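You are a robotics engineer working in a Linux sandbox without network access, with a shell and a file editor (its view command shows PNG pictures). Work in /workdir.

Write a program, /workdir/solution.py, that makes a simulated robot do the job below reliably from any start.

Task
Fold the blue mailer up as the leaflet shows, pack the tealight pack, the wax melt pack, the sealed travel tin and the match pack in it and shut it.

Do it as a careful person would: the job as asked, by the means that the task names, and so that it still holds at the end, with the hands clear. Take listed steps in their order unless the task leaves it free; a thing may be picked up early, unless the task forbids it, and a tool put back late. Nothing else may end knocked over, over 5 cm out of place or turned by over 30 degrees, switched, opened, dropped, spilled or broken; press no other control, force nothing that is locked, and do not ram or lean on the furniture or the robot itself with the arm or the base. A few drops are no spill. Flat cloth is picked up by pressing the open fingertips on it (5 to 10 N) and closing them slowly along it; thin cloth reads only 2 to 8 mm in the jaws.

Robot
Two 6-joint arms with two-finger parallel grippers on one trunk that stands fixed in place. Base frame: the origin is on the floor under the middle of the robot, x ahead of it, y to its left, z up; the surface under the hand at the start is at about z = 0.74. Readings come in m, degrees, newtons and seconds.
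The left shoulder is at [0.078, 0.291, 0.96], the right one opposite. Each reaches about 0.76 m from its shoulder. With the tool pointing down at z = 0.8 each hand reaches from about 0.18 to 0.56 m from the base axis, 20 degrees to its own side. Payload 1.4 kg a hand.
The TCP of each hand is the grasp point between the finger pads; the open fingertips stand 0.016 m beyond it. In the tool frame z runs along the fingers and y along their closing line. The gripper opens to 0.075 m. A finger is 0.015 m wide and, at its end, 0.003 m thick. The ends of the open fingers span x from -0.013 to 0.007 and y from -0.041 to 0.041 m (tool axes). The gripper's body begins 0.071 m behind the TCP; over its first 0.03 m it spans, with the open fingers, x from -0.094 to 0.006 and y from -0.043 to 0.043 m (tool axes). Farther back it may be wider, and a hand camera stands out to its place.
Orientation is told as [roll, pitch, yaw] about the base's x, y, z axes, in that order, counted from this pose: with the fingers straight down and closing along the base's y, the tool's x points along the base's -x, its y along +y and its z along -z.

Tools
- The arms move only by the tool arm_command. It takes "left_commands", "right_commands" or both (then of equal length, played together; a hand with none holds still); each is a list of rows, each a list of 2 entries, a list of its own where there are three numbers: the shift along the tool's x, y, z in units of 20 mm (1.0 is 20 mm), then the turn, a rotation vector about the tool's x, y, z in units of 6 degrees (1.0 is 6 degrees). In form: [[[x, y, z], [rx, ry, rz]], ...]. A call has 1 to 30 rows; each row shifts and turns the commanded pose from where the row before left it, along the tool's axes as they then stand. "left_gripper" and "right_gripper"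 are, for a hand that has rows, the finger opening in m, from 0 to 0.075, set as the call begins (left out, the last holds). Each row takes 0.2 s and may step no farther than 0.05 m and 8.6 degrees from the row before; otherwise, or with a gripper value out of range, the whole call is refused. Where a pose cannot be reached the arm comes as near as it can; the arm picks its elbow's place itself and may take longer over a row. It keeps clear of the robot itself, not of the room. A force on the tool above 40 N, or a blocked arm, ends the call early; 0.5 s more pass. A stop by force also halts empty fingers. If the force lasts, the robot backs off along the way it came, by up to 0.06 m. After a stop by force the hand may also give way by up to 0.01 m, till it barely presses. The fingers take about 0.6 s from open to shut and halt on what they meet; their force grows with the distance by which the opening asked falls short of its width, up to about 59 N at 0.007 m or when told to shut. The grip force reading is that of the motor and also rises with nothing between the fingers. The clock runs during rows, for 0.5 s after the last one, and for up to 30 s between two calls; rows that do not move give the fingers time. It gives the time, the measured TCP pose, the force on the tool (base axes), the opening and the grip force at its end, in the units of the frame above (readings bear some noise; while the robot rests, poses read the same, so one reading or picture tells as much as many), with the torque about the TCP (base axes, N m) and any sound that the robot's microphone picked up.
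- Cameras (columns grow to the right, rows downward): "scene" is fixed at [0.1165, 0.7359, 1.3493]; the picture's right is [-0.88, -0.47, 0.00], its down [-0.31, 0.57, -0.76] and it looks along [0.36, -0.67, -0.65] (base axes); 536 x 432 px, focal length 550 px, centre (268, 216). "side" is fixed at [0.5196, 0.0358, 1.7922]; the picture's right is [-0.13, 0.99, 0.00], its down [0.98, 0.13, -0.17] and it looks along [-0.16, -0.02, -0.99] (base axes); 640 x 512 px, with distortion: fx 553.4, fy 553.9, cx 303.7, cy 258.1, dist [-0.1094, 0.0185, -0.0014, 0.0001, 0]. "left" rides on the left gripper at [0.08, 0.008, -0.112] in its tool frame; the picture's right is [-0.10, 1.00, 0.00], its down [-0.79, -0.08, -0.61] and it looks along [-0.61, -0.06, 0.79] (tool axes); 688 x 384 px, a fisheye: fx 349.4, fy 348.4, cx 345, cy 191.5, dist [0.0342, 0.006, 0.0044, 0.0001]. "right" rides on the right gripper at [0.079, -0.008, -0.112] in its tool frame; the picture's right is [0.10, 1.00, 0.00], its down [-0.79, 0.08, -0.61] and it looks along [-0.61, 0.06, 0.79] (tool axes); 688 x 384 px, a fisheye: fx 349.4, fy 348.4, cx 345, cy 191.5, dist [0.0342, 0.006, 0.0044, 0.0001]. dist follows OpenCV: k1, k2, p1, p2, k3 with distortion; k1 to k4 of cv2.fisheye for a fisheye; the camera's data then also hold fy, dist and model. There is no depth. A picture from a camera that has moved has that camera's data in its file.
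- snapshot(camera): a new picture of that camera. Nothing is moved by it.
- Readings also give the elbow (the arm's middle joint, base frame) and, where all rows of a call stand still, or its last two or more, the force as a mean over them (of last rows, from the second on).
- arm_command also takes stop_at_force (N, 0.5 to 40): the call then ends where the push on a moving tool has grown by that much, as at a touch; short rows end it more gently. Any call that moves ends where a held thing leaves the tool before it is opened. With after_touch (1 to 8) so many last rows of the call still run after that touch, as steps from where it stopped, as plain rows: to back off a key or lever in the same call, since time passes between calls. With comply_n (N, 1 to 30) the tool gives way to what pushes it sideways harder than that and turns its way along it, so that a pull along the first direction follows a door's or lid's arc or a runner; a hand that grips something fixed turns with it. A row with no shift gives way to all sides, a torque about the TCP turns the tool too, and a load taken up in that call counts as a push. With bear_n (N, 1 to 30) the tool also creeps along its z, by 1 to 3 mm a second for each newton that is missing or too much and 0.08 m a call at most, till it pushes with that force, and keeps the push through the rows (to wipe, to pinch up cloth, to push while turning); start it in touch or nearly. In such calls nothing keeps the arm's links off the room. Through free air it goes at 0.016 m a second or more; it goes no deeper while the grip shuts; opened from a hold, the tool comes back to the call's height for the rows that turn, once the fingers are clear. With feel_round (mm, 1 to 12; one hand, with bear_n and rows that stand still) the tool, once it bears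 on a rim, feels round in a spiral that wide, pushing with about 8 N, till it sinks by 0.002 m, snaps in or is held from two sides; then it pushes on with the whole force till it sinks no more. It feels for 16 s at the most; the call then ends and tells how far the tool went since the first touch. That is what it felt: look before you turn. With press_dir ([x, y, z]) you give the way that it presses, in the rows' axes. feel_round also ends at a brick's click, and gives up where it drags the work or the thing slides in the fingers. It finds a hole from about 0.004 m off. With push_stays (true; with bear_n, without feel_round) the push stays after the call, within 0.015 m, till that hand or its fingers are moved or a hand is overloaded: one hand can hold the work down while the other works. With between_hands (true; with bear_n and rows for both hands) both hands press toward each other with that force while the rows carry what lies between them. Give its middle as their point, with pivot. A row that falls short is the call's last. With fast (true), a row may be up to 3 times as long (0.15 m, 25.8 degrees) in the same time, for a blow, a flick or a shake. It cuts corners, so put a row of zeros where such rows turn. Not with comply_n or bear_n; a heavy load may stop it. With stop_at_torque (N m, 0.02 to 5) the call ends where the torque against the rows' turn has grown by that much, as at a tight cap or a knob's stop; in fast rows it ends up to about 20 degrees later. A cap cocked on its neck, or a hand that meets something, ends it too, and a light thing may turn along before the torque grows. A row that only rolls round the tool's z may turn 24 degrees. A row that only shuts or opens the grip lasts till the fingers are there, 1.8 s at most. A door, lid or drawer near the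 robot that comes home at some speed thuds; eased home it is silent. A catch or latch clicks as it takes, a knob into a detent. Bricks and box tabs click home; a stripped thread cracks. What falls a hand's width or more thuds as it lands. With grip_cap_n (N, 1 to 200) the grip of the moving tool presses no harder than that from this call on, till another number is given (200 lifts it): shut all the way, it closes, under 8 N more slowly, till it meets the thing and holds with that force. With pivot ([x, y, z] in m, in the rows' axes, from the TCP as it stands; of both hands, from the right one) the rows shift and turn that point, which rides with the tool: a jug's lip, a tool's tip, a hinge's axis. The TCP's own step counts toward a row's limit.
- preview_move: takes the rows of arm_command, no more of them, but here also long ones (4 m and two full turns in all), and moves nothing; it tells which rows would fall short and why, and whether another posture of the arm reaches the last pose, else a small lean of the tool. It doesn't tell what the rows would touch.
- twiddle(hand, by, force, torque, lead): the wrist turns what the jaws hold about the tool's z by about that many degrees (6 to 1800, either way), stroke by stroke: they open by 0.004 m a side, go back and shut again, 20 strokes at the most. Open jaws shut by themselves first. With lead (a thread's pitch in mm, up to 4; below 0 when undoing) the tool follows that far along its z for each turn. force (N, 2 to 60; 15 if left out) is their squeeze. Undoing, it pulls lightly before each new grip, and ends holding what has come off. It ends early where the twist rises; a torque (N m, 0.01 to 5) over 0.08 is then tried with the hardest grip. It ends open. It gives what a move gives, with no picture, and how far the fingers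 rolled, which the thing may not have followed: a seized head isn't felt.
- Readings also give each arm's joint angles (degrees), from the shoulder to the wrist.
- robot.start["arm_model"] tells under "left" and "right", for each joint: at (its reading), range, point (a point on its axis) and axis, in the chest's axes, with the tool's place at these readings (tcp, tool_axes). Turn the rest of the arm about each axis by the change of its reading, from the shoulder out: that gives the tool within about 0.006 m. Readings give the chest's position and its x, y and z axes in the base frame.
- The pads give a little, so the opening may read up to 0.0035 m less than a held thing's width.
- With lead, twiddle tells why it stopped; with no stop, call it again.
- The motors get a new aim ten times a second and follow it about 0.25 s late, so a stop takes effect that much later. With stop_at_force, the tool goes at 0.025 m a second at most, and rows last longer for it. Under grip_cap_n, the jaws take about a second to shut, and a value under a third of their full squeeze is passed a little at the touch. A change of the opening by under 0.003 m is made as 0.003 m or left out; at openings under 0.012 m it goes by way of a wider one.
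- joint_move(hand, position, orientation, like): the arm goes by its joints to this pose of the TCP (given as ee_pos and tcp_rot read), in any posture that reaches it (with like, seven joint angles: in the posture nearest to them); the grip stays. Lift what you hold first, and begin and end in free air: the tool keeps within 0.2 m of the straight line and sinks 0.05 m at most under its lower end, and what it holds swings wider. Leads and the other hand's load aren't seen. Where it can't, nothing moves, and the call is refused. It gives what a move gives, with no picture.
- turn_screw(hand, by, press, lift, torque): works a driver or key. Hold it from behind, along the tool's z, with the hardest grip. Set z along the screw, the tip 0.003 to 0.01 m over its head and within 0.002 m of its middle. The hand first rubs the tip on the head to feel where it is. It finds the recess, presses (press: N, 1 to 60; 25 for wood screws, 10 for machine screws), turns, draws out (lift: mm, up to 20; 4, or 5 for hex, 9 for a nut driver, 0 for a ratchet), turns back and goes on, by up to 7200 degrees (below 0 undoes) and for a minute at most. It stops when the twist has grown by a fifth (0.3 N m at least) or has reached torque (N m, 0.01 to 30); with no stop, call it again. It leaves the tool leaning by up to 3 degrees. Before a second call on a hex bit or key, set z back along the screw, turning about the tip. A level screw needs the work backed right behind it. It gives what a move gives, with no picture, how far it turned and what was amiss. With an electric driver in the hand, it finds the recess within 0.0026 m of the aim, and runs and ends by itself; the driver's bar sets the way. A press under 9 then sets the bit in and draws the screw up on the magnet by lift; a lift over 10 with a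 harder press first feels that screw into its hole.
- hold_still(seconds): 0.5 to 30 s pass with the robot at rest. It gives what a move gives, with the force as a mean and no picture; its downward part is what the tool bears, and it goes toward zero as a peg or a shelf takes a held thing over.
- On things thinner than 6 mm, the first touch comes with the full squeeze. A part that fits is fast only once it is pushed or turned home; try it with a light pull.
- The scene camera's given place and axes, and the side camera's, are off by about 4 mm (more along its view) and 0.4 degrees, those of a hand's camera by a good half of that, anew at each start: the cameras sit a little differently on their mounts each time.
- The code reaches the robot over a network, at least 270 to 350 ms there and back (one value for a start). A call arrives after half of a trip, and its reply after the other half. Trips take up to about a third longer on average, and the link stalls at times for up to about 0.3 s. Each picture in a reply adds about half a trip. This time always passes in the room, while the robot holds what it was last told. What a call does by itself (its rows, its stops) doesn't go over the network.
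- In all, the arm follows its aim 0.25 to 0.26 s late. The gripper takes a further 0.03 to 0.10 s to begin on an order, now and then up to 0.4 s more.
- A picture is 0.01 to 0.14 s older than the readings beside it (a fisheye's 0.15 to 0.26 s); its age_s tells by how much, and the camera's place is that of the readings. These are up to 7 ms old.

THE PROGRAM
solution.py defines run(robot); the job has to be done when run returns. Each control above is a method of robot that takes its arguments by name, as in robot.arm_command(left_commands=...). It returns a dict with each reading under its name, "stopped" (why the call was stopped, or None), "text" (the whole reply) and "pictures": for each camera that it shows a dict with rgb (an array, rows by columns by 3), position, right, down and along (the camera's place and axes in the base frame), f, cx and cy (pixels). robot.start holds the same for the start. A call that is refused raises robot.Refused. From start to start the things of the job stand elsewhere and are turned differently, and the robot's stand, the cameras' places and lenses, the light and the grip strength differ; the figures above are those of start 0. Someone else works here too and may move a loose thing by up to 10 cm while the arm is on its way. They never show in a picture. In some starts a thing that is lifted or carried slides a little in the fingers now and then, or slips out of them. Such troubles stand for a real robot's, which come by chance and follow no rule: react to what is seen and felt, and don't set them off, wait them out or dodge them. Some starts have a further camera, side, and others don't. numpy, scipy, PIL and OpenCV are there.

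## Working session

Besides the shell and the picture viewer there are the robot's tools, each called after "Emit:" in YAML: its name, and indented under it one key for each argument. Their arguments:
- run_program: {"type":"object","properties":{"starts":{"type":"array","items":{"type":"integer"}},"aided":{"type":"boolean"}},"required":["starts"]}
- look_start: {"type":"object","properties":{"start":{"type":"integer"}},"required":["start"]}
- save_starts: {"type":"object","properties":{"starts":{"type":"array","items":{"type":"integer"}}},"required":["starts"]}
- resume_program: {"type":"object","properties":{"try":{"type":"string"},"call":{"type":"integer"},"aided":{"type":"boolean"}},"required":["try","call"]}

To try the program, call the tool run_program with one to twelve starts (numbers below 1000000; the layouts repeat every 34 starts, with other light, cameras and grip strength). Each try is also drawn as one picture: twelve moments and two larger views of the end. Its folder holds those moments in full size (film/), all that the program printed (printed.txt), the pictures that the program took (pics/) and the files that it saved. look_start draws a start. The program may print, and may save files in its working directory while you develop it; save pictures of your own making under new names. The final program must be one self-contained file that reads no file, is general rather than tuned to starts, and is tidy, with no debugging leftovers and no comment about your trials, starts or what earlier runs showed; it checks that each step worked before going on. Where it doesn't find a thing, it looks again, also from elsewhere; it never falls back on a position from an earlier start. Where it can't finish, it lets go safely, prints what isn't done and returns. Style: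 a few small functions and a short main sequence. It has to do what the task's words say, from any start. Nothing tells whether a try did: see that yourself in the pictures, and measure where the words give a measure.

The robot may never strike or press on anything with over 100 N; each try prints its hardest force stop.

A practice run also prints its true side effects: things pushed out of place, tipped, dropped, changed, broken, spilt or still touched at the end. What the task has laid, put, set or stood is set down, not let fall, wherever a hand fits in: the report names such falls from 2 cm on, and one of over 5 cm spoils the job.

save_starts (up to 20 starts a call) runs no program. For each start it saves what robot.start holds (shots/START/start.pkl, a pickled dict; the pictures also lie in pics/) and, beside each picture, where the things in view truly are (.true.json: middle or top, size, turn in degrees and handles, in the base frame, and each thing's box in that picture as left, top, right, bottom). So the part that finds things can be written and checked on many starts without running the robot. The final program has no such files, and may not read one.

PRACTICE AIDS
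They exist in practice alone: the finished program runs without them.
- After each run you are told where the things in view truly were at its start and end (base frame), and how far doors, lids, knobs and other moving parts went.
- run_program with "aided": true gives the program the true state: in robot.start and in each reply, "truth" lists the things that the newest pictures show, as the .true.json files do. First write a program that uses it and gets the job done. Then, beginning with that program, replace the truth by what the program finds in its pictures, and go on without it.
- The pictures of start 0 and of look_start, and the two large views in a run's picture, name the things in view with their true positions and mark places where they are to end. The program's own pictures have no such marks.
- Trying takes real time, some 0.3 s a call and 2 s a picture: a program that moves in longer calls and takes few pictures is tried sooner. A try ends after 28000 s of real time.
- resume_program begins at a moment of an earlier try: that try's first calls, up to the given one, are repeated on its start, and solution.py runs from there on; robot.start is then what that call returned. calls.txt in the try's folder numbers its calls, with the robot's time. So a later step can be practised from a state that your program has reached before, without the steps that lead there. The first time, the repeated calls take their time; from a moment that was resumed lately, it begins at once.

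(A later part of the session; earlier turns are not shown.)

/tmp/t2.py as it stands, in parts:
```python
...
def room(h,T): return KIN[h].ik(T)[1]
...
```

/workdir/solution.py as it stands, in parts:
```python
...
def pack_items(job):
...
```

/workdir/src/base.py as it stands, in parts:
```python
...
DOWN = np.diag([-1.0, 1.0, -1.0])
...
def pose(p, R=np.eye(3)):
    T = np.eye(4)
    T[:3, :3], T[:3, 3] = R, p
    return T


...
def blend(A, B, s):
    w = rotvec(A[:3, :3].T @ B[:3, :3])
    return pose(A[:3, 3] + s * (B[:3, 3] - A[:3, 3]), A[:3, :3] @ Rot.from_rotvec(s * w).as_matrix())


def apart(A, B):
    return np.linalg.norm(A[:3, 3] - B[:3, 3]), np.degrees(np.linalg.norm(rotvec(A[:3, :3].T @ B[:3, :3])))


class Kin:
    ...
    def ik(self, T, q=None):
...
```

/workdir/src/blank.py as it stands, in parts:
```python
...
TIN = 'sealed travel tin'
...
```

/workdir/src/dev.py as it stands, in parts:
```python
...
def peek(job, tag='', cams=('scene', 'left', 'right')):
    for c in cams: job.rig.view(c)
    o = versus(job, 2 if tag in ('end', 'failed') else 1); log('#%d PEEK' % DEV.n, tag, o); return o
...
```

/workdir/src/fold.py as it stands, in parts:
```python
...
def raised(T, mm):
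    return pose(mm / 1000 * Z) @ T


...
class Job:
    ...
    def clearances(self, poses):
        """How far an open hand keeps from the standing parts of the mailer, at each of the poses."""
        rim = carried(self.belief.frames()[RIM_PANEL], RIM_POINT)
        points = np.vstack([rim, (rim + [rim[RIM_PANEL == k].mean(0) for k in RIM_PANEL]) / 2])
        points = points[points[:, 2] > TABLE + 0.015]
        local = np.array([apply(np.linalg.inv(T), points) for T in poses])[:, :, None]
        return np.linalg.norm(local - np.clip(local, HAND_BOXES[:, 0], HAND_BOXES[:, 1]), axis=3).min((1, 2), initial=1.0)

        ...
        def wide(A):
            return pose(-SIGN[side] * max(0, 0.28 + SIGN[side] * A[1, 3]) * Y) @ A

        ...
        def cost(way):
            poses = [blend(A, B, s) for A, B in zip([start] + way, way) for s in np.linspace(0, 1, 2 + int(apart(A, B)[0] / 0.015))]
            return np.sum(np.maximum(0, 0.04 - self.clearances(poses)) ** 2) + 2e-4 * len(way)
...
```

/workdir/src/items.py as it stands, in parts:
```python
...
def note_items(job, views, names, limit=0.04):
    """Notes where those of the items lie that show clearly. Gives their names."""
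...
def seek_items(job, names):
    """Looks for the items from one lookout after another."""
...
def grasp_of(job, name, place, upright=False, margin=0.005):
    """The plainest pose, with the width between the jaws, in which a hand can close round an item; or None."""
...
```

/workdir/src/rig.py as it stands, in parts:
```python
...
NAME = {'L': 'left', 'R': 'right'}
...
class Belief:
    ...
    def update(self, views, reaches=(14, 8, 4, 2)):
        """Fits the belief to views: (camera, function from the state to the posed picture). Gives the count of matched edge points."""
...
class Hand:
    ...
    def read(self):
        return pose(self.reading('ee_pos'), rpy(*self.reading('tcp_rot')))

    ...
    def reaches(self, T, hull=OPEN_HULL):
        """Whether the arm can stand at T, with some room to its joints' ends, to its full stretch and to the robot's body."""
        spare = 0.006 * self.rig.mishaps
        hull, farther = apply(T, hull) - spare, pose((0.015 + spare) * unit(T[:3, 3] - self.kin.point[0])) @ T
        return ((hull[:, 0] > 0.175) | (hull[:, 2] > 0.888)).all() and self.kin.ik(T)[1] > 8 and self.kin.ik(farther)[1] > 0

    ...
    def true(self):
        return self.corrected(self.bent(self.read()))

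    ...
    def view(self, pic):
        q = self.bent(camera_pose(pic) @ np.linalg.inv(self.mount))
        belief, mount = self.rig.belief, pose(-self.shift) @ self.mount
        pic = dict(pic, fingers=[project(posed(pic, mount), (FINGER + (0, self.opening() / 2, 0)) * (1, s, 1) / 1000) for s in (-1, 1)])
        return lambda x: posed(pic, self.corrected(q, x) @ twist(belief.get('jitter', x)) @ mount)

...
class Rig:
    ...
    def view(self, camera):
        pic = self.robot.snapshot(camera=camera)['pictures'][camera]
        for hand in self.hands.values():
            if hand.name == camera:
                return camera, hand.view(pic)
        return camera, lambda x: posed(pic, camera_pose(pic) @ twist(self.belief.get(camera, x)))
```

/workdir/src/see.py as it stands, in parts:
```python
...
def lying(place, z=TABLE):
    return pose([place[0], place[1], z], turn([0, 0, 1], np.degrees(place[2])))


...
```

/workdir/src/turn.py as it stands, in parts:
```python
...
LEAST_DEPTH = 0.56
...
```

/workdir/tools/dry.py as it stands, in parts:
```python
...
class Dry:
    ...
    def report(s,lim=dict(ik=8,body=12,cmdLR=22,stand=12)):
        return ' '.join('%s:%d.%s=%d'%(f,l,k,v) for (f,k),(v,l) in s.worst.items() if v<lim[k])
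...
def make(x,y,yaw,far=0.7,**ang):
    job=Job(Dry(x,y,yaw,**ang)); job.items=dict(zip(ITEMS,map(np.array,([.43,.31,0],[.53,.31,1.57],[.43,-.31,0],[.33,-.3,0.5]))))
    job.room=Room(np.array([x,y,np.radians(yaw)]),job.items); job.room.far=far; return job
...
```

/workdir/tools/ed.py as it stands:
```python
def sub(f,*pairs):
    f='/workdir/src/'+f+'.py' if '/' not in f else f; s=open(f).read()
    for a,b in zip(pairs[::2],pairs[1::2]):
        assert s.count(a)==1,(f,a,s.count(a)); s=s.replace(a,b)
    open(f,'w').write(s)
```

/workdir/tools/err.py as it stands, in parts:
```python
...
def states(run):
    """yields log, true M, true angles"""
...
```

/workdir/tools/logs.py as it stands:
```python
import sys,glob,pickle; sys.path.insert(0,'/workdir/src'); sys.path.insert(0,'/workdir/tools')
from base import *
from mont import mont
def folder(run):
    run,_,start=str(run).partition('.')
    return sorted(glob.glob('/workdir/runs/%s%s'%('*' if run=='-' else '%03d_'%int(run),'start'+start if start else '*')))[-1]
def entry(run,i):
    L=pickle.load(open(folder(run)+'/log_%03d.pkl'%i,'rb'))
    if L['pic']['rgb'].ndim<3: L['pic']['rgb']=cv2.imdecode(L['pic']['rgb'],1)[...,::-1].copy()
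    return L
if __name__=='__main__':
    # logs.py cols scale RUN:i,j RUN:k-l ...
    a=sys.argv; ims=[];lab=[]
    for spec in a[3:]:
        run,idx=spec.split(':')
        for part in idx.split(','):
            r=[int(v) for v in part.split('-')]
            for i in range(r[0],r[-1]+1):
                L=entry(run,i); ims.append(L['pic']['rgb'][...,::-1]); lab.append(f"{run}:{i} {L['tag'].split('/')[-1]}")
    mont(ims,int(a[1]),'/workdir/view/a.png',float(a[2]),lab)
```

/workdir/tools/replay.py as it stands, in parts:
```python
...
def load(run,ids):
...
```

```bash
cd /workdir; cat > /tmp/d20.py <<'E'
import sys,pickle; sys.path.insert(0,'/workdir/tools')
from dry import *
def stream(f):
    with open(f,'rb') as f:
        while f.peek(1): yield pickle.load(f)
K=KIN['R']
for S in stream('/workdir/runs/071_start17/states.pkl'):
    if 44<S['calls']<68:
        T=S['H']['R'][0]; print(S['calls'],np.round(T[:3,3],3),np.round(Rot.from_matrix(T[:3,:3]@DOWN).as_euler('xyz',degrees=True)),np.round(np.degrees(K.ik(T)[0])),S['room'])
E
python3 /tmp/d20.py; grep -m3 '!!' runs/071_start17/log.txt; python3 tools/logs.py 2 1 71.17:21,22
```

```text
45 [ 0.282 -0.327  0.929] [ 1. -1. -2.] [ -7.  -0. 116.  63.  89.  -5.] {'near': np.float64(0.23816833841013443), 'far': np.float64(0.6778576550251856), 'left': np.float64(0.42440325224348047), 'right': -0.305, 'sideways': array([ 0.39 ,  0.06 , -3.002])}
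46 [ 0.524 -0.13   0.832] [-0. -1. 88.] [ 24.  63.  41.  74.  89. -64.] {'near': np.float64(0.23816833841013443), 'far': np.float64(0.6778576550251856), 'left': np.float64(0.42440325224348047), 'right': -0.305, 'sideways': array([ 0.39 ,  0.06 , -3.002])}
57 [ 0.28 -0.33  0.93] [0. 0. 0.] [ -6.  -0. 116.  64.  90.  -6.] {'near': np.float64(0.23816833841013443), 'far': np.float64(0.6778576550251856), 'left': np.float64(0.42440325224348047), 'right': -0.305, 'sideways': array([ 0.39 ,  0.06 , -3.002])}
63 [ 0.513 -0.133  0.831] [  1. -13.  28.] [20. 52. 64. 53. 87. -8.] {'near': np.float64(0.23816833841013443), 'far': np.float64(0.6778576550251856), 'left': np.float64(0.42440325224348047), 'right': -0.305, 'sideways': array([ 0.39 ,  0.06 , -3.002])}
65 [ 0.528 -0.124  0.763] [  1. -13.  28.] [20. 61. 61. 45. 87. -8.] {'near': np.float64(0.23816833841013443), 'far': np.float64(0.6778576550251856), 'left': np.float64(0.42440325224348047), 'right': -0.305, 'sideways': array([ 0.39 ,  0.06 , -3.002])}
66 [ 0.528 -0.124  0.763] [  1. -13.  28.] [20. 61. 61. 45. 87. -8.] {'near': np.float64(0.23816833841013443), 'far': np.float64(0.6778576550251856), 'left': np.float64(0.42440325224348047), 'right': -0.305, 'sideways': array([ 0.39 ,  0.06 , -3.002])}
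67 [ 0.528 -0.124  0.806] [  1. -13.  28.] [20. 58. 58. 52. 87. -7.] {'near': np.float64(0.23816833841013443), 'far': np.float64(0.6778576550251856), 'left': np.float64(0.42440325224348047), 'right': -0.305, 'sideways': array([ 0.39 ,  0.06 , -3.002])}
  74.0 c48 !! put_aside/pick  right hand out of reach, approached as far as the arm can: row 6 (row 6: joint 4 at its end (1 is at the shoulder); short by 0.002 m and 6.0 degrees)
  76.8 c48 !! WITHDRAW a hand could not get to its place
  76.8 c50 !! attempt/withdraw  right hand out of reach, approached as far as the arm can: row 16 (row 16: joint 6 at its end (1 is at the shoulder); short by 0.003 m and 6.0 degrees)
```

View /workdir/view/a.png

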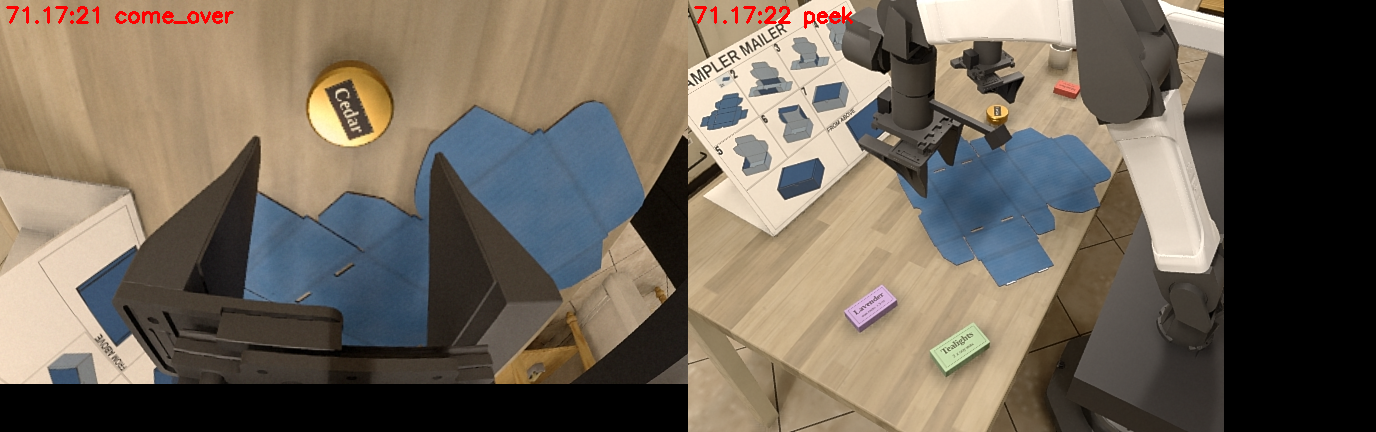

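```bash
cd /workdir; cat > /tmp/d20.py <<'E'
import sys,pickle; sys.path.insert(0,'/workdir/tools')
from dry import *
def stream(f):
    with open(f,'rb') as f:
        while f.peek(1): yield pickle.load(f)
K=KIN['R']
for S in stream('/workdir/runs/071_start17/states.pkl'):
    if S['calls']==46: break
job=make(0.467,0.113,143); job.room.__dict__.update(S['room']); job.belief.x=S['x']
A=S['H']['R'][0]
for dx in (-.0005,0,.0005,.001):
  for dy in (-.0005,0,.0005):
    T,w=grasp_of(job,TIN,np.array([.526+dx,-.128+dy,0.2])); B=T@pose(-0.03*Z)
    print(np.round(Rot.from_matrix(T[:3,:3]@DOWN).as_euler('xyz',degrees=True)),apart(A,B),[round(K.ik(blend(A,B,s))[1]) for s in np.linspace(0,1,8)])
E
python3 /tmp/d20.py; ls runs/071_start17 | grep -v log_; sed -n 1,30p runs/071_start17/printed.txt | cut -c1-300
```

```text
[  0.   0. -60.] (np.float64(0.04347194958237525), np.float64(147.99121522183887)) [14, 8, -99, -99, -99, 7, 16, 22]
[  0.   0. -60.] (np.float64(0.04349410589620082), np.float64(147.99121522183887)) [14, 8, -99, -99, -99, 7, 16, 22]
[  0.   0. -60.] (np.float64(0.04352199553016023), np.float64(147.99121522183887)) [14, 8, -99, -99, -99, 7, 16, 22]
[  0.   0. -60.] (np.float64(0.04349477435950884), np.float64(147.99121522183887)) [14, 8, -99, -99, -99, 7, 16, 22]
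[  0.   0. -60.] (np.float64(0.04351691905227142), np.float64(147.99121522183887)) [14, 8, -99, -99, -99, 6, 16, 22]
[  0.   0. -60.] (np.float64(0.04354479407482941), np.float64(147.99121522183887)) [14, 8, -99, -99, -99, 6, 16, 22]
[  0.   0. -60.] (np.float64(0.04352333158981053), np.float64(147.99121522183887)) [14, 8, -99, -99, -99, 6, 16, 22]
[  0.   0. -60.] (np.float64(0.043545461760026785), np.float64(147.99121522183887)) [14, 8, -99, -99, -99, 6, 16, 22]
[  0.   0. -60.] (np.float64(0.04357331852305158), np.float64(147.99121522183887)) [14, 8, -99, -99, -99, 5, 16, 22]
[  0.   0. -60.] (np.float64(0.04355760999835289), np.float64(147.99121522183887)) [14, 8, -99, -99, -99, 5, 15, 22]
[  0.   0. -60.] (np.float64(0.043579722761692356), np.float64(147.99121522183887)) [14, 8, -99, -99, -99, 4, 15, 22]
[  0.   0. -60.] (np.float64(0.04360755763859428), np.float64(147.99121522183887)) [14, 8, -99, -99, -99, -99, 15, 22]
calls.txt
film
film.png
log.txt
pics
printed.txt
solution.py
state_fold_ears_c169.pkl
state_fold_flaps_c439.pkl
state_fold_sides_c254.pkl
state_lay_out_c33.pkl
state_pack_items_c335.pkl
state_raise_back_c98.pkl
state_raise_front_c141.pkl
state_shut_lid_c514.pkl
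states.pkl
retry at 77 c48: a hand could not get to its place
END 987.6
```

```bash
cd /workdir; python3 - <<'E'
import sys; sys.path.insert(0,'tools')
from ed import sub
sub('items',"""        if not note_items(job, [job.rig.view(NAME[side])], [name], limit):
            seek_items(job, [name])
        elif np.linalg.norm(job.items[name][:2] - before[:2]) < 0.02:
            return grasp_of(job, name, job.items[name], upright)
""","""        if not note_items(job, [job.rig.view(NAME[side])], [name], limit):
            seek_items(job, [name])
            continue
        change = job.items[name] - before
        change[2] = 0 if name == TIN else (change[2] + np.pi / 2) % np.pi - np.pi / 2
        if np.linalg.norm(change[:2]) < 0.012 and abs(change[2]) < 0.15:
            return lying(before + change) @ np.linalg.inv(lying(before)) @ grasp[0], grasp[1]
""")
sub('fold',"""        def cost(way):
            poses = [blend(A, B, s) for A, B in zip([start] + way, way) for s in np.linspace(0, 1, 2 + int(apart(A, B)[0] / 0.015))]
            return np.sum(np.maximum(0, 0.04 - self.clearances(poses)) ** 2) + 2e-4 * len(way)
        start = self.rig.hands[side].true()
        ways = [[T], [wide(start), T], [wide(T), T], [wide(start), wide(T), T]]
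        ways += [[by(start), by(T), T] for by in (high, near) if self.rig.hands[side].reaches(by(start)) and self.rig.hands[side].reaches(by(T))]
        return min(ways, key=cost)
""","""        def along(way):
            return [blend(A, B, s) for A, B in zip([start] + way, way) for s in np.linspace(0, 1, 2 + int(max(np.divide(apart(A, B), (0.015, 15)))))]
        hand = self.rig.hands[side]
        start = hand.true()
        ways = [[T], [wide(start), T], [wide(T), T], [wide(start), wide(T), T]]
        ways += [[by(start), by(T), T] for by in (high, near) if hand.reaches(by(start)) and hand.reaches(by(T))]
        ways.sort(key=lambda way: np.sum(np.maximum(0, 0.04 - self.clearances(along(way))) ** 2) + 2e-4 * len(way))
        return next((way for way in ways if all(hand.kin.ik(A)[1] > 0 for A in along(way)[1:-1])), ways[0])
""","([back, raised(back, 60)], {})):","([back, raised(back, np.clip(980 - 1000 * back[2, 3], 0, 60))], {})):")
sub('rig',"""        for side, way in ways.items():
            self.hands[side].cmd = self.hands[side].read() if stopped else way[-1]
        if stopped and 'left the tool' in stopped:""","""        short = [side for side in ways if NAME[side] + ' hand out of reach' in self.last['text']]
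        for side, way in ways.items():
            self.hands[side].cmd = self.hands[side].read() if stopped or side in short else way[-1]
        if stopped and 'left the tool' in stopped:""","        elif stopped or 'out of reach' in self.last['text']:","        elif stopped or short:")
E
grep -h 'out of reach' runs/*/log.txt | sed -E 's/.*!! [^ ]* //' | cut -c1-60 | sed -E 's/[0-9]+/N/g' | sort | uniq -c | sort -rn | head; cat src/pack.py src/sides.py
```

```text
     45  right hand out of reach, approached as far as the arm can: 
     30  left hand out of reach, approached as far as the arm can: r
      1 stopped in row N (left hand): the arm was blocked (arm near 
from sides import *

BERTHS = {'tealight pack': (31, 30, -15), 'wax melt pack': (33, -19, 4), TIN: (44, 28, -15), 'match pack': (42, -25, 4)}
ENTRY = aim(90, 0, -20)


def in_mailer(job, name):
    """Whether the hand's camera shows the item's colour on the mailer's floor."""
    pic = job.rig.view(NAME[SIDE[name]])[1](job.belief.x)
    floor = np.array([(x, y, 15) for x in range(-76, 77, 4) for y in range(-52, 57, 4)]) / 1000
    return sample(item_mask(pic['rgb'], name), project(pic, apply(job.belief.place(), floor))[None]).sum() > 20


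def gate(job, height):
    return job.spot((175, -35, height), aim(90, 0, -12))


def lower_into_mailer(job, name):
    """Lowers the held item near the middle with the hand leant away from the lid, then takes it to its berth."""
    x, y, lean = BERTHS[name]
    for _ in range(3):
        job.work([job.spot((x - 14, y * 0.4, 85), ENTRY)])
        job.look(0.006, (NAME[job.worker], 'scene'))
        job.work([job.spot((x - 14, y * 0.4, 36), ENTRY)], step=0.012)
        if job.feel(job.worker)[0][2] < 46:
            floor = 6 + ITEMS[name][1] / 2 * np.sin(np.radians(abs(lean)))
            job.work([job.spot((x, y, floor + 22), aim(90, 0, lean))], step=0.008)
            berth = job.spot((x, y, floor), aim(90, 0, lean))[0]
            set_down(job, name, berth)
            ease_grip(job, name, berth)
            job.work([job.spot((x, y, floor + 22), aim(90, 0, lean)), job.spot((x, y * 0.4, 45), ENTRY), job.spot((x, y * 0.4, 85), ENTRY)], step=0.012)
            return
        x -= 8
    raise Failed('the %s catches on a wall' % name)


def pack_item(job, name):
    if pick(job, name, upright=True) is None:
        put_aside(job, name, work_space(job))
        return False
    job.work([raised(job.rig.hands[job.worker].true(), 40)])
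    job.fly({job.worker: gate(job, 45)[0]})
    job.work([gate(job, 85)])
    if holds(job, name):
        lower_into_mailer(job, name)
    job.rig.send({}, grip={job.worker: 75}, wait=2, grip_cap_n=200)
    done = in_mailer(job, name)
    job.work([gate(job, 85)], **TRAVEL)
    if not done:
        seek_items(job, [name])
    return done


def pack_items(job):
    face_robot(job)
    for name in ITEMS:
        job.sides(SIDE[name])
        for _ in range(4):
            if name not in job.packed:
                job.park(job.helper)
                if pack_item(job, name):
                    job.packed.add(name)
                    job.items[name] = job.belief.get('place')
        if name not in job.packed:
            raise Failed('the %s does not get into the mailer' % name)
    job.park()
    job.look(0.008)
from walls import *

GRASP = (-50, -58, 25), aim(-90, -30, 0)


def stand_by(job, side):
    s = 1 if side == job.worker else -1
    job.rig.move(**{side: job.spot((170 * s, -40, 110), aim(60 * s, 30 * s, 0))}, **TRAVEL)


def hand_over(job, worker):
    """Sets one hand to work, while the other holds the mailer down by its front wall."""
    if job.holding and job.worker == worker:
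        return
    if job.holding:
        job.let_go(70, grip=40)
    job.sides(worker)
    stand_by(job, worker)
    job.pinch(*GRASP)
    job.bear(10)


def back_ear_arc(job, knots, leans):
    return Arc(job, 'bear', (134, 74, -5), lambda a: aim(*(np.interp(a, knots, lean) for lean in leans)), back=np.clip(job.angle('back'), 74, 86))


def fetch_back_ear(job):
    """Brings a back ear round to the front, with the hand laid low so that it keeps off the lid's wing."""
    arc = back_ear_arc(job, (-50, 10, 80), ((0, -10, -15), (53, 54, 54), (-20, -24, -30)))
    job.work([arc.spot(-50, shift=shift) for shift in ((45, 14, 35), (0, 10, 0))], grip=0, **TRAVEL)
    job.sweep(arc, -50, 108, 1.2, stride=60)
    job.work([arc.spot(a) for a in (80, 50)] + [arc.spot(35, shift=(55, 0, 45))])


def fold_ear(job, ear):
    if ear == 'fear':
        arc, start, end = Arc(job, ear, (132, -72, -5), aim(90, 32, 0)), -25, 158
    else:
        fetch_back_ear(job)
        arc, start, end = back_ear_arc(job, (35, 70, 110), ((105, 100, 92), (43, 38, 35), (-30, -28, -20))), 28, 170
    job.work([arc.spot(start, shift=(50, 0, 45)), arc.spot(start)], grip=0, **TRAVEL)
    job.sweep(arc, start, 145, 1.2, stride=60)
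    job.work([arc.spot(end, 2.5)], step=0.008)
    job.rig.pause(2.5)
    job.work([arc.spot(a) for a in (120, 90, 60)] + [arc.spot(60, shift=(45, 0, 50))], step=0.02)
    job.expect(42, **{ear: 85})
    job.doubt(6 if ear == 'bear' else 0, 'back')
    job.look()


def fold_ears(job):
    face_robot(job)
    for worker in (job.worker, job.helper):
        for ear, least in (('bear', 85), ('fear', 65)):
            for _ in range(2):
                if job.belief.angles()[ear + worker] < least:
                    hand_over(job, worker)
                    fold_ear(job, ear)
            if job.belief.angles()[ear + worker] < least - 10:
                raise Failed('an ear does not stay in')


def by_wing(job, point, pad, push=0.0):
    return job.spot(point, turn(X, -10) @ aim(92, 56, 0), pad, -push * Y)


def right_back(job):
    """Stands the back wall upright, with a finger behind the lid's wing."""
    astride = job.on_panel('wing', (98, 165, 0))[1] + 35
    upright = job.on_panel('wing', (98, 140, -1), back=92)[1]
    job.work([by_wing(job, (x, astride, 80), -37.5) for x in (150, 98)], grip=75, **TRAVEL)
    job.work([by_wing(job, (98, 78, 80), -37.5), by_wing(job, (98, upright, 80), -37.5, 1.5)], step=0.008, wait=4)
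    job.work([by_wing(job, (x, 85, 80), -37.5) for x in (98, 160)], step=0.015)
    job.expect(4, back=86)
    job.doubt(4, 'lid')
    job.look()


def ease_wing(job):
    """Pushes the lid back by its wing till that is out of the side flap's way."""
    spare = 3 * job.rig.mishaps
    for y in (64, 76) if job.latched else (58,):
        if job.on_panel('wing', (108, 171, 2.5))[1] < 55 + spare:
            job.work([by_wing(job, (x, front, 112), 37.5) for x, front in ((165, 25), (108, 25), (108, 45))], grip=75, step=0.015)
            job.work([by_wing(job, (108, y + spare, 112), 37.5)], step=0.005, wait=3)
            job.work([by_wing(job, (x, 25, 112), 37.5) for x in (108, 165)], step=0.015)
            job.expect(3, back=89 if job.latched else 88)
            job.doubt(6 * len(job.latched), 'lid')
            job.look()


def side_spot(job, x, z, lean, pad=0, force=(0, 0)):
    return job.spot((x, -15, z), aim(0, lean, np.interp(lean, (0, 30, 45), (-28, -25, 0))), pad, (force[0], 0, force[1]))


def roll_side(job):
    """Lifts a side flap from below, and rolls it over the ears between the open jaws."""
    def under(outer, roll, reach, lean, pad, force):
        return side_spot(job, *job.on_panel('inner', (reach, 0, -2), outer=outer, top=roll, inner=roll)[::2], lean, pad, force)
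    job.work([side_spot(job, 265, 50, 45)], grip=0, **TRAVEL)
    job.heel(12)
    job.rig.move(**{job.worker: [side_spot(job, x, 10, 45) for x in (240, 185)]})
    job.bear(16)
    job.work([under(20, 4, 192, 45, 0, (-2, 1.5)), under(40, 7, 192, 45, 0, (-2, 1.5))], step=0.015)
    job.expect(8, outer=40, top=8, inner=7)
    job.look(0.005)
    stages = (55, 10, 194, 42, (-2, 1)), (80, 14, 194, 35, (-2, 0)), (90, 25, 192, 30, (-2, -1)), (90, 37, 190, 28, (-1, -2))
    way = [under(*stage, 23, force) for *stage, force in stages]
    job.work(way, grip=46, step=0.015)
    job.expect(8, outer=85, top=30, inner=30)
    if job.lag(way[-1]) > 24:
        raise Failed('a side flap does not roll over')


def raise_side(job):
    """Stands a side flap up again that has been rolled and has sprung back."""
    job.expect(8, top=42, inner=66)
    job.work([side_spot(job, 200, 90, 40, -31), side_spot(job, 160, 33, 40, -31)], grip=62, **TRAVEL)
    job.work([side_spot(job, *stage, -31, (-2, 0)) for stage in ((146, 32, 37), (124, 35, 33), (108, 42, 31), (96, 44, 30))], step=0.012)


def curl_side(job):
    """Takes the inner wall down inside the ears with one finger."""
    if apart(job.rig.hands[job.helper].true(), job.holding[0])[0] > 0.011:
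        job.look(0.01)
    job.work([side_spot(job, *stage, 23, (0, -3)) for stage in ((55, 63, 28), (53, 50, 15), (52, 38, 5), (52, 30, 0))], grip=46, step=0.008)
    job.expect(8, outer=90, top=68, inner=100)
    job.rolled.add(job.worker)


def latch_side(job):
    """Squeezes the double wall shut and pushes it down till its tabs click into the base. Tells whether they did."""
    clicks = job.rig.clicks
    job.work([side_spot(job, 79, 24, 0, 0, (0, -2))], grip=32, step=0.004)
    job.work([side_spot(job, 80, 14, 0, 0, (0, -4))], step=0.006)
    if job.lag(side_spot(job, 80, 14, 0)) > 20:
        raise Failed('the jaws do not get down over a side wall')
    job.work([side_spot(job, 88, 12, 0)], grip=0, wait=4)
    for opening, down in ((7, 18), (8, 18), (8, 22), (9, 22), (6, 26)):
        if job.rig.clicks < clicks + 2:
            job.work([side_spot(job, 90, 14, 0)], grip=14, wait=1)
            job.work([side_spot(job, 90, 14, 0)], grip=opening, wait=2)
            job.work([side_spot(job, 90, 12, 0, 0, (0, -down))], step=0.008, wait=1)
            job.work([side_spot(job, 90, 12, 0)], step=0.008)
    job.work([side_spot(job, 90, 12, 0)], grip=35, wait=2)
    job.work([side_spot(job, 90, 80, 0), side_spot(job, 120, 110, 10)])
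    return job.rig.clicks >= clicks + 2


def fold_sides(job):
    for worker in (job.worker, job.helper):
        if worker in job.latched:
            continue
        hand_over(job, worker)
        if not job.latched:
            carry(job, FACING)
            job.bear(10)
            job.look()
            right_back(job)
        if job.angle('outer') < 72 or job.angle('top') + job.angle('inner') < 150:
            ease_wing(job)
            raise_side(job) if worker in job.rolled else roll_side(job)
            curl_side(job)
        else:
            job.work([side_spot(job, 75, z, 0) for z in (90, 45)], grip=46, step=0.015)
        if not latch_side(job):
            raise Failed('a side wall does not click home')
        job.latched.add(worker)
        job.expect(1, outer=90, top=80, inner=99, fear=90, bear=90, front=90, back=89)
        job.look()
    if job.holding:
        carry(job, NEARER)
        job.let_go(70, grip=40)
        job.look()
```

```bash
cd /workdir; cat src/lid.py
```

```text
from pack import *

SIDE_ON = 70


def at_lid(job, lid=0, back=0, press=0):
    """A hand that takes the lid and its flat wing from the side."""
    tilt = turn(X, lid)
    axes = tilt @ aim(-90, -SIDE_ON, 0)
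    return job.spot(job.on_panel('lid', (-67, 150, 1), lid=lid) - back * axes[:, 2], axes, force=-press * tilt @ Z)


def at_tuck(job, lid, tuck, aside=0):
    """A hand that takes the tuck flap by its edge."""
    return job.spot(job.on_panel('tuck', (20 + aside, 255 + aside / 6, 1), lid=lid, tuck=tuck), turn(X, lid + tuck) @ aim(90, 30, 0))


def check_pinch(job, side, what):
    if not 1.2 < job.rig.hands[side].opening() < 4:
        raise Failed('the %s is not between the fingers' % what)


def clamp_lid(job):
    job.help([at_lid(job, job.angle('lid'), 85)], grip=50, **TRAVEL)
    job.look(0.008)
    job.help([at_lid(job, job.angle('lid'))])
    job.expect(lid=0)
    job.holding, job.braced = at_lid(job), True
    job.help([job.holding], grip=0, wait=3)
    check_pinch(job, job.helper, 'lid')
    job.bear(7)


def fold_wing(job):
    """Sweeps a wing round and squeezes it onto the lid, till it stays folded."""
    arc = Arc(job, 'wing', (118, 164, -2), aim(90, SIDE_ON, 0), pad=31)
    for _ in range(3):
        if job.worker in job.folded:
            return
        start = np.clip(job.angle('wing'), 0, 90) - 38
        job.work([arc.spot(start, shift=(60, -10, 5))], grip=62, **TRAVEL)
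        job.look()
        job.work([arc.spot(start), arc.spot(start + 18)])
        job.sweep(arc, start + 23, 130, 3.5)
        job.work([job.spot(arc.at(132) * (1, 0, 1) + (0, 57, 0), arc.axes)], grip=0, wait=3)
        squeezed = 3.7 < job.rig.hands[job.worker].opening() < 12
        job.work([arc.spot(135)], grip=62, wait=1)
        job.work([arc.spot(a) for a in (116, 97, 78)] + [arc.spot(78, shift=-70 * arc.axes[:, 2])], step=0.015)
        job.expect(8, wing=90) if squeezed else job.expect(30, wing=10)
        job.look()
        if squeezed and job.angle('wing') > 75:
            job.folded.add(job.worker)
    if job.worker not in job.folded:
        raise Failed('a wing of the lid does not stay folded')


def take_tuck(job):
    job.doubt(15, 'tuck')
    job.work([job.spot((200, 20, 190), aim(90, 50, 0)), at_tuck(job, job.angle('lid'), job.angle('tuck'), 90)], grip=56, **TRAVEL)
    job.look()
    spot = at_tuck(job, job.angle('lid'), job.angle('tuck'))
    job.work([spot], step=0.015)
    job.work([spot], grip=0, wait=3)
    check_pinch(job, job.worker, 'tuck flap')


def twist_tuck(job):
    """Turns the pinched tuck flap forward, while the clamped lid leans back to spare the wrist."""
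    def go(*ends):
        stages = np.linspace(*ends, 6)[1:]
        job.rig.move(**{job.worker: [at_tuck(job, *s) for s in stages], job.helper: [at_lid(job, s[0], press=5) for s in stages]}, step=0.01)
    go((0, job.angle('tuck')), (-26, 104))
    job.rig.pause(5)
    if job.lag(at_tuck(job, -26, 104)) > 20:
        raise Failed('the tuck flap does not fold')
    go((-26, 104), (0, 58))
    job.expect(3, lid=0, tuck=58)
    job.folded.add('tuck')


def change_hands(job):
    """The hand on the tuck flap holds the mailer from now on."""
    clamp, hold = job.holding, at_tuck(job, job.angle('lid'), job.angle('tuck'))
    job.holding = None
    job.sides(job.helper)
    if clamp:
        job.work([clamp[0]], grip=62, wait=2)
        job.work([clamp[0] @ pose(-0.085 * Z)])
    job.holding, job.braced = hold, True
    job.bear(7)


def let_tuck_go(job):
    T, job.holding, job.braced = job.holding[0], None, False
    job.help([T], step=0.012)
    job.help([T], grip=36, wait=2)
    job.help([T @ pose(-0.07 * Z), job.spot((-200, -40, 170), aim(-60, -30, 0))], deg=8)
    job.doubt(8, 'tuck')


def fold_flaps(job):
    """Folds one wing and the tuck flap while the other, flat wing is held; then that wing, while the tuck flap is held."""
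    face_robot(job)
    job.sides('R')
    if 'tuck' not in job.folded:
        clamp_lid(job)
        fold_wing(job)
    take_tuck(job)
    if 'tuck' not in job.folded:
        twist_tuck(job)
    change_hands(job)
    fold_wing(job)
    let_tuck_go(job)


def steady(job):
    """Lays the helping hand's closed fingers across a side wall's ridge, and presses the mailer down by it. Gives their way off."""
    point, axes = np.array([-80, -51, 60.0]), aim(0, -SIDE_ON, 0)
    job.doubt(6, 'lid', 'tuck')
    job.hover(point + (-45, 0, 30), axes, 0)
    job.holding = job.spot(point, axes, force=-7 * Z)
    job.help([job.spot(point + (-8, 0, 10), axes), job.holding], step=0.012)
    job.look(0.002)
    return [job.spot(point + way, axes) for way in ((0, 0, 3), (-25, 0, 8), (-90, 0, 30))]


def open_lid(job):
    """Swings a lid that hangs half shut right back, with the open jaws astride its tuck flap."""
    lid, aside = job.angle('lid'), (70, -15, 20)
    arc = Arc(job, 'lid', (56, 264, 1), lambda a: turn(Z, -20) @ turn(X, 0.8 * a - 16) @ aim(0, 64, 0), 'tuck')
    job.work([arc.spot(lid, shift=aside)], grip=34, **TRAVEL)
    job.work([arc.spot(a) for a in np.linspace(lid, -35, 7)], step=0.012, wait=8)
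    job.work([arc.spot(-15), arc.spot(0), arc.spot(0, shift=aside)])
    job.expect(15, lid=5)
    job.doubt(8, 'tuck')
    job.look(0.002)


def wedge(job, lid, tuck, opening, inward=0.0, closing=0.0, deeper=0.0):
    """Open jaws astride the crease between the lid and its tuck flap, pushing toward the lid's hinge and round it."""
    tilt = turn(X, max(0, lid + tuck / 2 - 90))
    front = job.on_panel('tuck', (0, 268, -1), lid=lid, tuck=tuck) - deeper * tilt @ Z
    return job.spot(front, tilt @ aim(90, 35, 0), (4, opening / 2), turn(X, lid) @ (0, -closing, -inward))


def felt_lid(job):
    """The angles of the lid and its tuck flap, from where the fingertips stand on them."""
    half = job.rig.hands[job.worker].opening() / 2
    lid = Arc(job, 'lid', (0, 195, -1), None, pad=(4, -half)).felt(50)[0]
    return lid, Arc(job, 'tuck', (0, 268, -1), None, pad=(4, half), lid=lid).felt(115)[0]


def on_lid(job, lid, down=0.0, above=0.0, opening=64, tilt=0):
    """The back finger on the lid's top."""
    return job.spot(job.on_panel('lid', (0, 195, -1), lid=lid) + above * Z, turn(X, tilt) @ aim(90, 35, 0), (4, -opening / 2), -down * Z)


def bring_lid_down(job):
    """Folds the tuck flap under between the open jaws, and leads it in behind the front wall."""
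    job.work([job.spot((190, -20, 190), aim(90, 40, 0))], grip=45, **TRAVEL)
    way_off = steady(job)
    if job.angle('lid') > 20:
        open_lid(job)
    lid, tuck = job.angle('lid'), job.angle('tuck')
    job.work([job.spot((150, 30, 235), aim(90, 45, 0)), wedge(job, lid, tuck, 45, deeper=-28)], grip=45, **TRAVEL)
    job.work([wedge(job, lid, tuck, 45, deeper=-10), wedge(job, lid, tuck, 45, 1), wedge(job, max(lid + 5, 3), 85, 45, 4),
              wedge(job, max(lid + 8, 15), 108, 45, 5)], step=0.008)
    closing, deeper = 0.3, 0.0
    for goal in (20, 24, 28, 31, 34, 39, 45, 52, 58, 64, 69, 72):
        if goal > 50 and job.holding:
            job.holding = None
            job.help(way_off, step=0.015)
        opening, fold = (45, 113) if goal < 30 else (40, 120)
        inward = np.interp(goal, (35, 52), (4.5 + 0.3 * deeper, 2 + 0.1 * deeper))
        job.work([wedge(job, goal, fold, opening, inward, closing, deeper)], grip=opening, step=0.005)
        lid, tuck = felt_lid(job)
        closing = np.clip(closing + 0.09 * (goal - lid), -2, 4)
        deeper = np.clip(deeper + 0.35 * (fold - tuck), -6, 12)
    job.work([on_lid(job, lid, 4, 0, 40, tilt) for lid, tilt in ((73, 36), (76, 18), (78, 0))], step=0.006)


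def press_lid(job):
    """Presses the lid home with one finger. Tells whether it went all the way down."""
    job.work([on_lid(job, 78, 4)], grip=64, step=0.008)
    lid = felt_lid(job)[0]
    if lid > 62:
        job.work([on_lid(job, 90, 4), on_lid(job, 90, 12)], step=0.008, wait=10)
        lid = felt_lid(job)[0]
    job.work([on_lid(job, a) for a in np.linspace(lid, min(lid, 60), 3)] + [on_lid(job, min(lid, 60), above=80)], step=0.008)
    return lid > 84


def shut_lid(job):
    job.sides('L')
    if job.angle('lid') < 72:
        bring_lid_down(job)
    else:
        job.fly({job.worker: job.spot((0, -45, 150), aim(90, 35, 0))[0]}, 64)
    down = press_lid(job)
    job.expect(25, lid=70)
    job.expect(15, tuck=80, wingL=90, wingR=90)
    job.park()
    views = job.look(0.015, ('left', 'right', *job.rig.fixed))
    shut = frames_of(job.belief.place(), dict(job.belief.angles(), back=90, lid=90, tuck=90, wingL=90, wingR=90))
    if not down or job.angle('lid') < 84 or sum(overhang(view(job.belief.x), shut) for _, view in views[:2]) > 0.025:
        raise Failed('the lid does not stay shut')
```

```bash
cd /workdir; cat tools/mk.sh; cat /tmp/d1.py | head -40
```

```text
#!/bin/bash
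# usage: mk.sh [dev ['python lines']]  -> concatenates the sources into solution.py
cd /workdir; : > solution.py
for f in base blank see rig fold items turn walls sides pack lid main $1; do [ -f src/$f.py ] && { grep -v '^from [a-z0-9_]* import \*' src/$f.py >> solution.py; echo >> solution.py; }; done
[ -n "$2" ] && echo "$2" >> solution.py
python3 - <<'P'
import re
s=re.sub(r'\n{4,}','\n\n\n',open('solution.py').read()).rstrip()+'\n'
open('solution.py','w').write(s); compile(s,'solution.py','exec')
P
import sys; sys.path.insert(0,'/workdir/tools')
from dry import *
for x,y,yaw in eval(sys.argv[1]):
    job=make(x,y,yaw,far=x+0.219); job.rig.quiet=True
    for step in (raise_back,raise_front,face_robot): step(job)
    print(x,y,yaw,job.rig.report(),flush=True)
```

```bash
cd /workdir; python3 /tmp/d1.py '[(0.328,-0.052,-8),(0.345,0.05,189),(0.36,-0.05,-8)]'; cat > /tmp/d21.py <<'E'
import sys,time; sys.path.insert(0,'/workdir/tools')
from dry import *
job=make(0.392,0,-90,back=89,front=90,outerL=90,outerR=90,topL=80,topR=80,innerL=99,innerR=99,fearL=90,fearR=90,bearL=90,bearR=90); job.rig.quiet=True; job.latched={'L','R'}
t=time.time(); pack_items(job); print(job.rig.report(),time.time()-t)
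E
python3 /tmp/d21.py; tools/mk.sh; wc -l solution.py; python3 -c "import solution"; cp -r src old/src_073; python3 -m pyflakes solution.py 2>&1 | head
```

```text
0.328 -0.052 -8 push_front_wall:116.body=6
0.345 0.05 189 
0.36 -0.05 -8 
pick:81.stand=0 pack_item:41.stand=7 3.047488212585449
1897 solution.py
python3.13: No module named pyflakes
```

Emit:
run_program:
  starts: [34,35,36,37,38,39,40,41,42,43,52,51]

```text
start 34: the program ran to its end; ended at 872 s after 504 calls; force stops 0; side effects: none; picture: runs/073_start34/film.png
truly, at the start (base frame, m): blue mailer middle [0.363, 0.011, 0.741], turned -43.0 degrees; tealight pack middle [0.249, 0.328, 0.749], turned -103.0 degrees; blue mailer inside top [0.365, 0.014, 0.743], turned -43.0 degrees; wax melt pack middle [0.353, 0.337, 0.749], turned 24.0 degrees; sealed travel tin middle [0.365, -0.221, 0.75], turned 72.0 degrees; match pack middle [0.401, -0.306, 0.748], turned -26.0 degrees; blue mailer left back ear middle [0.337, 0.154, 0.741], turned to 0.0 degrees (shut 90.0, open 0.0); blue mailer left lid wing middle [0.407, 0.21, 0.741], turned to 0.0 degrees (shut 90.0, open 0.0); blue mailer left outer wall middle [0.273, 0.095, 0.741], turned to -0.0 degrees (shut 90.0, open 0.0); blue mailer back wall middle [0.423, 0.076, 0.741], turned to -0.0 degrees (shut 90.0, open 0.0); blue mailer left wall top middle [0.249, 0.117, 0.741], turned to 0.0 degrees (shut 90.0, open 0.0); blue mailer lid middle [0.482, 0.139, 0.741], turned to -0.0 degrees (shut 90.0, open 0.0); blue mailer left inner wall middle [0.226, 0.139, 0.741], turned to 0.0 degrees (shut 90.0, open 0.0); blue mailer front wall middle [0.303, -0.053, 0.741], turned to 0.0 degrees (shut 90.0, open 0.0);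 blue mailer right front ear middle [0.388, -0.131, 0.741], turned to -0.0 degrees (shut 90.0, open 0.0); blue mailer tuck flap middle [0.538, 0.199, 0.741], turned to -0.0 degrees (shut 90.0, open 0.0)
truly, at the end (base frame, m): blue votive cup middle [0.34, -0.46, 0.766], turned -90.0 degrees; white votive cup middle [0.44, -0.46, 0.766], turned -90.0 degrees; green votive cup middle [0.34, -0.56, 0.766], turned -90.0 degrees; blue mailer left wall top middle [0.419, 0.103, 0.8], turned to 80.1 degrees (shut 90.0, open 0.0); blue mailer left outer wall middle [0.419, 0.106, 0.771], turned to 89.6 degrees (shut 90.0, open 0.0); blue mailer left inner wall middle [0.419, 0.099, 0.772], turned to 99.1 degrees (shut 90.0, open 0.0); blue mailer right wall top middle [0.417, -0.077, 0.8], turned to 80.2 degrees (shut 90.0, open 0.0); red votive cup middle [0.44, -0.56, 0.766], turned -90.0 degrees; blue mailer right outer wall middle [0.417, -0.081, 0.771], turned to 89.6 degrees (shut 90.0, open 0.0); blue mailer right inner wall middle [0.417, -0.073, 0.772], turned to 99.0 degrees (shut 90.0, open 0.0); blue mailer right lid wing middle [0.417, -0.068, 0.776], turned to 91.8 degrees (shut 90.0, open 0.0); blue mailer front wall middle [0.359, 0.014, 0.77], turned to 89.2 degrees (shut 90.0, open 0.0); blue mailer tuck flap middle [0.362, 0.014, 0.769], turned to 88.5 degrees (shut 90.0, open 0.0); blue mailer lid middle [0.418, 0.013, 0.797], turned to 91.1 degrees (shut 90.0, open 0.0); blue mailer back wall middle [0.476, 0.012, 0.771], turned to 91.2 degrees (shut 90.0, open 0.0)
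truly, parts that move: blue mailer left back ear turns from 90 (shut) to 0 (open) degrees: 0 at the start, -47.9 to 171.7 on the way, 89.5 at the end; blue mailer left lid wing turns from 90 (shut) to 0 (open) degrees: 0 at the start, -1.2 to 172 on the way, 91.1 at the end; blue mailer left outer wall turns from 90 (shut) to 0 (open) degrees: -0 at the start, -0 to 90.6 on the way, 89.6 at the end; blue mailer back wall turns from 90 (shut) to 0 (open) degrees: -0 at the start, -0 to 151.7 on the way, 91.2 at the end; blue mailer left wall top turns from 90 (shut) to 0 (open) degrees: 0 at the start, 0 to 99 on the way, 80.1 at the end; blue mailer lid turns from 90 (shut) to 0 (open) degrees: -0 at the start, -15.5 to 91.1 on the way, 91.1 at the end; blue mailer left inner wall turns from 90 (shut) to 0 (open) degrees: 0 at the start, 0 to 111.5 on the way, 99.1 at the end; blue mailer front wall turns from 90 (shut) to 0 (open) degrees: 0 at the start, 0 to 148.9 on the way, 89.2 at the end

start 35: the program ran to its end; ended at 941 s after 516 calls; force stops 0; side effects: none; picture: runs/073_start35/film.png
truly, at the start (base frame, m): blue mailer middle [0.404, 0.16, 0.741], turned 165.0 degrees; tealight pack middle [0.368, 0.424, 0.749], turned -6.0 degrees; blue mailer inside top [0.403, 0.156, 0.743], turned 165.0 degrees; wax melt pack middle [0.461, 0.346, 0.749], turned -92.0 degrees; sealed travel tin middle [0.395, -0.284, 0.75], turned 174.0 degrees; match pack middle [0.491, -0.186, 0.748], turned -36.0 degrees; blue mailer tuck flap middle [0.337, -0.088, 0.741], turned to -0.0 degrees (shut 90.0, open 0.0); blue mailer right front ear middle [0.315, 0.274, 0.741], turned to -0.0 degrees (shut 90.0, open 0.0); blue mailer right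 outer wall middle [0.286, 0.192, 0.741], turned to -0.0 degrees (shut 90.0, open 0.0); blue mailer lid middle [0.358, -0.008, 0.741], turned to -0.0 degrees (shut 90.0, open 0.0); blue mailer right wall top middle [0.255, 0.201, 0.741], turned to 0.0 degrees (shut 90.0, open 0.0); blue mailer right inner wall middle [0.224, 0.209, 0.741], turned to 0.0 degrees (shut 90.0, open 0.0); blue mailer right lid wing middle [0.258, 0.018, 0.741], turned to 0.0 degrees (shut 90.0, open 0.0); blue mailer front wall middle [0.427, 0.245, 0.741], turned to 0.0 degrees (shut 90.0, open 0.0); blue mailer left lid wing middle [0.458, -0.036, 0.741], turned to 0.0 degrees (shut 90.0, open 0.0); blue mailer right back ear middle [0.27, 0.107, 0.741], turned to 0.0 degrees (shut 90.0, open 0.0)
truly, at the end (base frame, m): blue mailer middle [0.398, 0.002, 0.741], turned -90.0 degrees; blue votive cup middle [0.34, -0.46, 0.766], turned -90.0 degrees; white votive cup middle [0.44, -0.46, 0.766], turned -90.0 degrees; blue mailer left wall top middle [0.398, 0.092, 0.8], turned to 80.6 degrees (shut 90.0, open 0.0); blue mailer right wall top middle [0.397, -0.088, 0.8], turned to 81.1 degrees (shut 90.0, open 0.0); green votive cup middle [0.34, -0.56, 0.766], turned -90.0 degrees; blue mailer left outer wall middle [0.398, 0.096, 0.771], turned to 89.6 degrees (shut 90.0, open 0.0); blue mailer right outer wall middle [0.397, -0.091, 0.771], turned to 89.6 degrees (shut 90.0, open 0.0); blue mailer left inner wall middle [0.398, 0.089, 0.772], turned to 98.6 degrees (shut 90.0, open 0.0); blue mailer right inner wall middle [0.397, -0.084, 0.772], turned to 98.1 degrees (shut 90.0, open 0.0); blue mailer right lid wing middle [0.397, -0.079, 0.776], turned to 92.7 degrees (shut 90.0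, open 0.0); red votive cup middle [0.44, -0.56, 0.766], turned -90.0 degrees; blue mailer front wall middle [0.338, 0.003, 0.77], turned to 89.2 degrees (shut 90.0, open 0.0); blue mailer tuck flap middle [0.341, 0.003, 0.769], turned to 88.5 degrees (shut 90.0, open 0.0); blue mailer lid middle [0.398, 0.002, 0.797], turned to 91.1 degrees (shut 90.0, open 0.0); blue mailer back wall middle [0.456, 0.002, 0.771], turned to 91.2 degrees (shut 90.0, open 0.0)
truly, parts that move: blue mailer tuck flap turns from 90 (shut) to 0 (open) degrees: -0 at the start, -0 to 120.8 on the way, 88.5 at the end; blue mailer right front ear turns from 90 (shut) to 0 (open) degrees: -0 at the start, -30.2 to 166.3 on the way, 89.5 at the end; blue mailer right outer wall turns from 90 (shut) to 0 (open) degrees: -0 at the start, -0 to 90.6 on the way, 89.6 at the end; blue mailer lid turns from 90 (shut) to 0 (open) degrees: -0 at the start, -26.1 to 91.1 on the way, 91.1 at the end; blue mailer right wall top turns from 90 (shut) to 0 (open) degrees: 0 at the start, 0 to 99.1 on the way, 81.1 at the end; blue mailer right inner wall turns from 90 (shut) to 0 (open) degrees: 0 at the start, 0 to 111 on the way, 98.1 at the end; blue mailer right lid wing turns from 90 (shut) to 0 (open) degrees: 0 at the start, 0 to 172 on the way, 92.7 at the end; blue mailer front wall turns from 90 (shut) to 0 (open) degrees: 0 at the start, 0 to 147.7 on the way, 89.2 at the end

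start 36: the program ran to its end; ended at 961 s after 520 calls; force stops 0; side effects: none; picture: runs/073_start36/film.png
truly, at the start (base frame, m): blue mailer middle [0.312, -0.066, 0.741], turned -109.0 degrees; tealight pack middle [0.271, 0.24, 0.749], turned -80.0 degrees; blue mailer inside top [0.316, -0.068, 0.743], turned -109.0 degrees; wax melt pack middle [0.51, 0.255, 0.749], turned -26.0 degrees; sealed travel tin middle [0.272, -0.382, 0.75], turned -158.0 degrees; match pack middle [0.598, -0.283, 0.748], turned -77.0 degrees; blue mailer left inner wall middle [0.372, 0.11, 0.741], turned to 0.0 degrees (shut 90.0, open 0.0); blue mailer left wall top middle [0.362, 0.08, 0.741], turned to 0.0 degrees (shut 90.0, open 0.0); blue mailer left front ear middle [0.267, 0.072, 0.741], turned to -0.0 degrees (shut 90.0, open 0.0); blue mailer left outer wall middle [0.351, 0.05, 0.741], turned to -0.0 degrees (shut 90.0, open 0.0); blue mailer right back ear middle [0.356, -0.204, 0.741], turned to 0.0 degrees (shut 90.0, open 0.0); blue mailer right lid wing middle [0.445, -0.221, 0.741], turned to 0.0 degrees (shut 90.0, open 0.0); blue mailer right wall top middle [0.262, -0.213, 0.741], turned to 0.0 degrees (shut 90.0, open 0.0); blue mailer right inner wall middle [0.252, -0.243, 0.741], turned to 0.0 degrees (shut 90.0, open 0.0); blue mailer right outer wall middle [0.272, -0.182, 0.741], turned to -0.0 degrees (shut 90.0, open 0.0); blue mailer left back ear middle [0.431, 0.016, 0.741], turned to 0.0 degrees (shut 90.0, open 0.0)
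truly, at the end (base frame, m): blue mailer left wall top middle [0.415, 0.101, 0.8], turned to 80.5 degrees (shut 90.0, open 0.0); blue mailer right wall top middle [0.403, -0.079, 0.8], turned to 80.9 degrees (shut 90.0, open 0.0); blue mailer left outer wall middle [0.415, 0.104, 0.771], turned to 89.6 degrees (shut 90.0, open 0.0); blue mailer right outer wall middle [0.403, -0.082, 0.771], turned to 89.6 degrees (shut 90.0, open 0.0); blue mailer left inner wall middle [0.414, 0.097, 0.772], turned to 98.6 degrees (shut 90.0, open 0.0); blue mailer right inner wall middle [0.403, -0.075, 0.772], turned to 98.3 degrees (shut 90.0, open 0.0); blue mailer right lid wing middle [0.404, -0.07, 0.776], turned to 91.2 degrees (shut 90.0, open 0.0); blue votive cup middle [0.34, -0.61, 0.766], turned -90.0 degrees; blue mailer front wall middle [0.349, 0.015, 0.77], turned to 89.3 degrees (shut 90.0, open 0.0); blue mailer tuck flap middle [0.352, 0.015, 0.769], turned to 88.3 degrees (shut 90.0, open 0.0); white votive cup middle [0.44, -0.61, 0.766], turned -90.0 degrees; blue mailer lid middle [0.409, 0.011, 0.797], turned to 91.2 degrees (shut 90.0, open 0.0); blue mailer back wall middle [0.467, 0.007, 0.771], turned to 91.1 degrees (shut 90.0, open 0.0); green votive cup middle [0.34, -0.71, 0.766], turned -90.0 degrees
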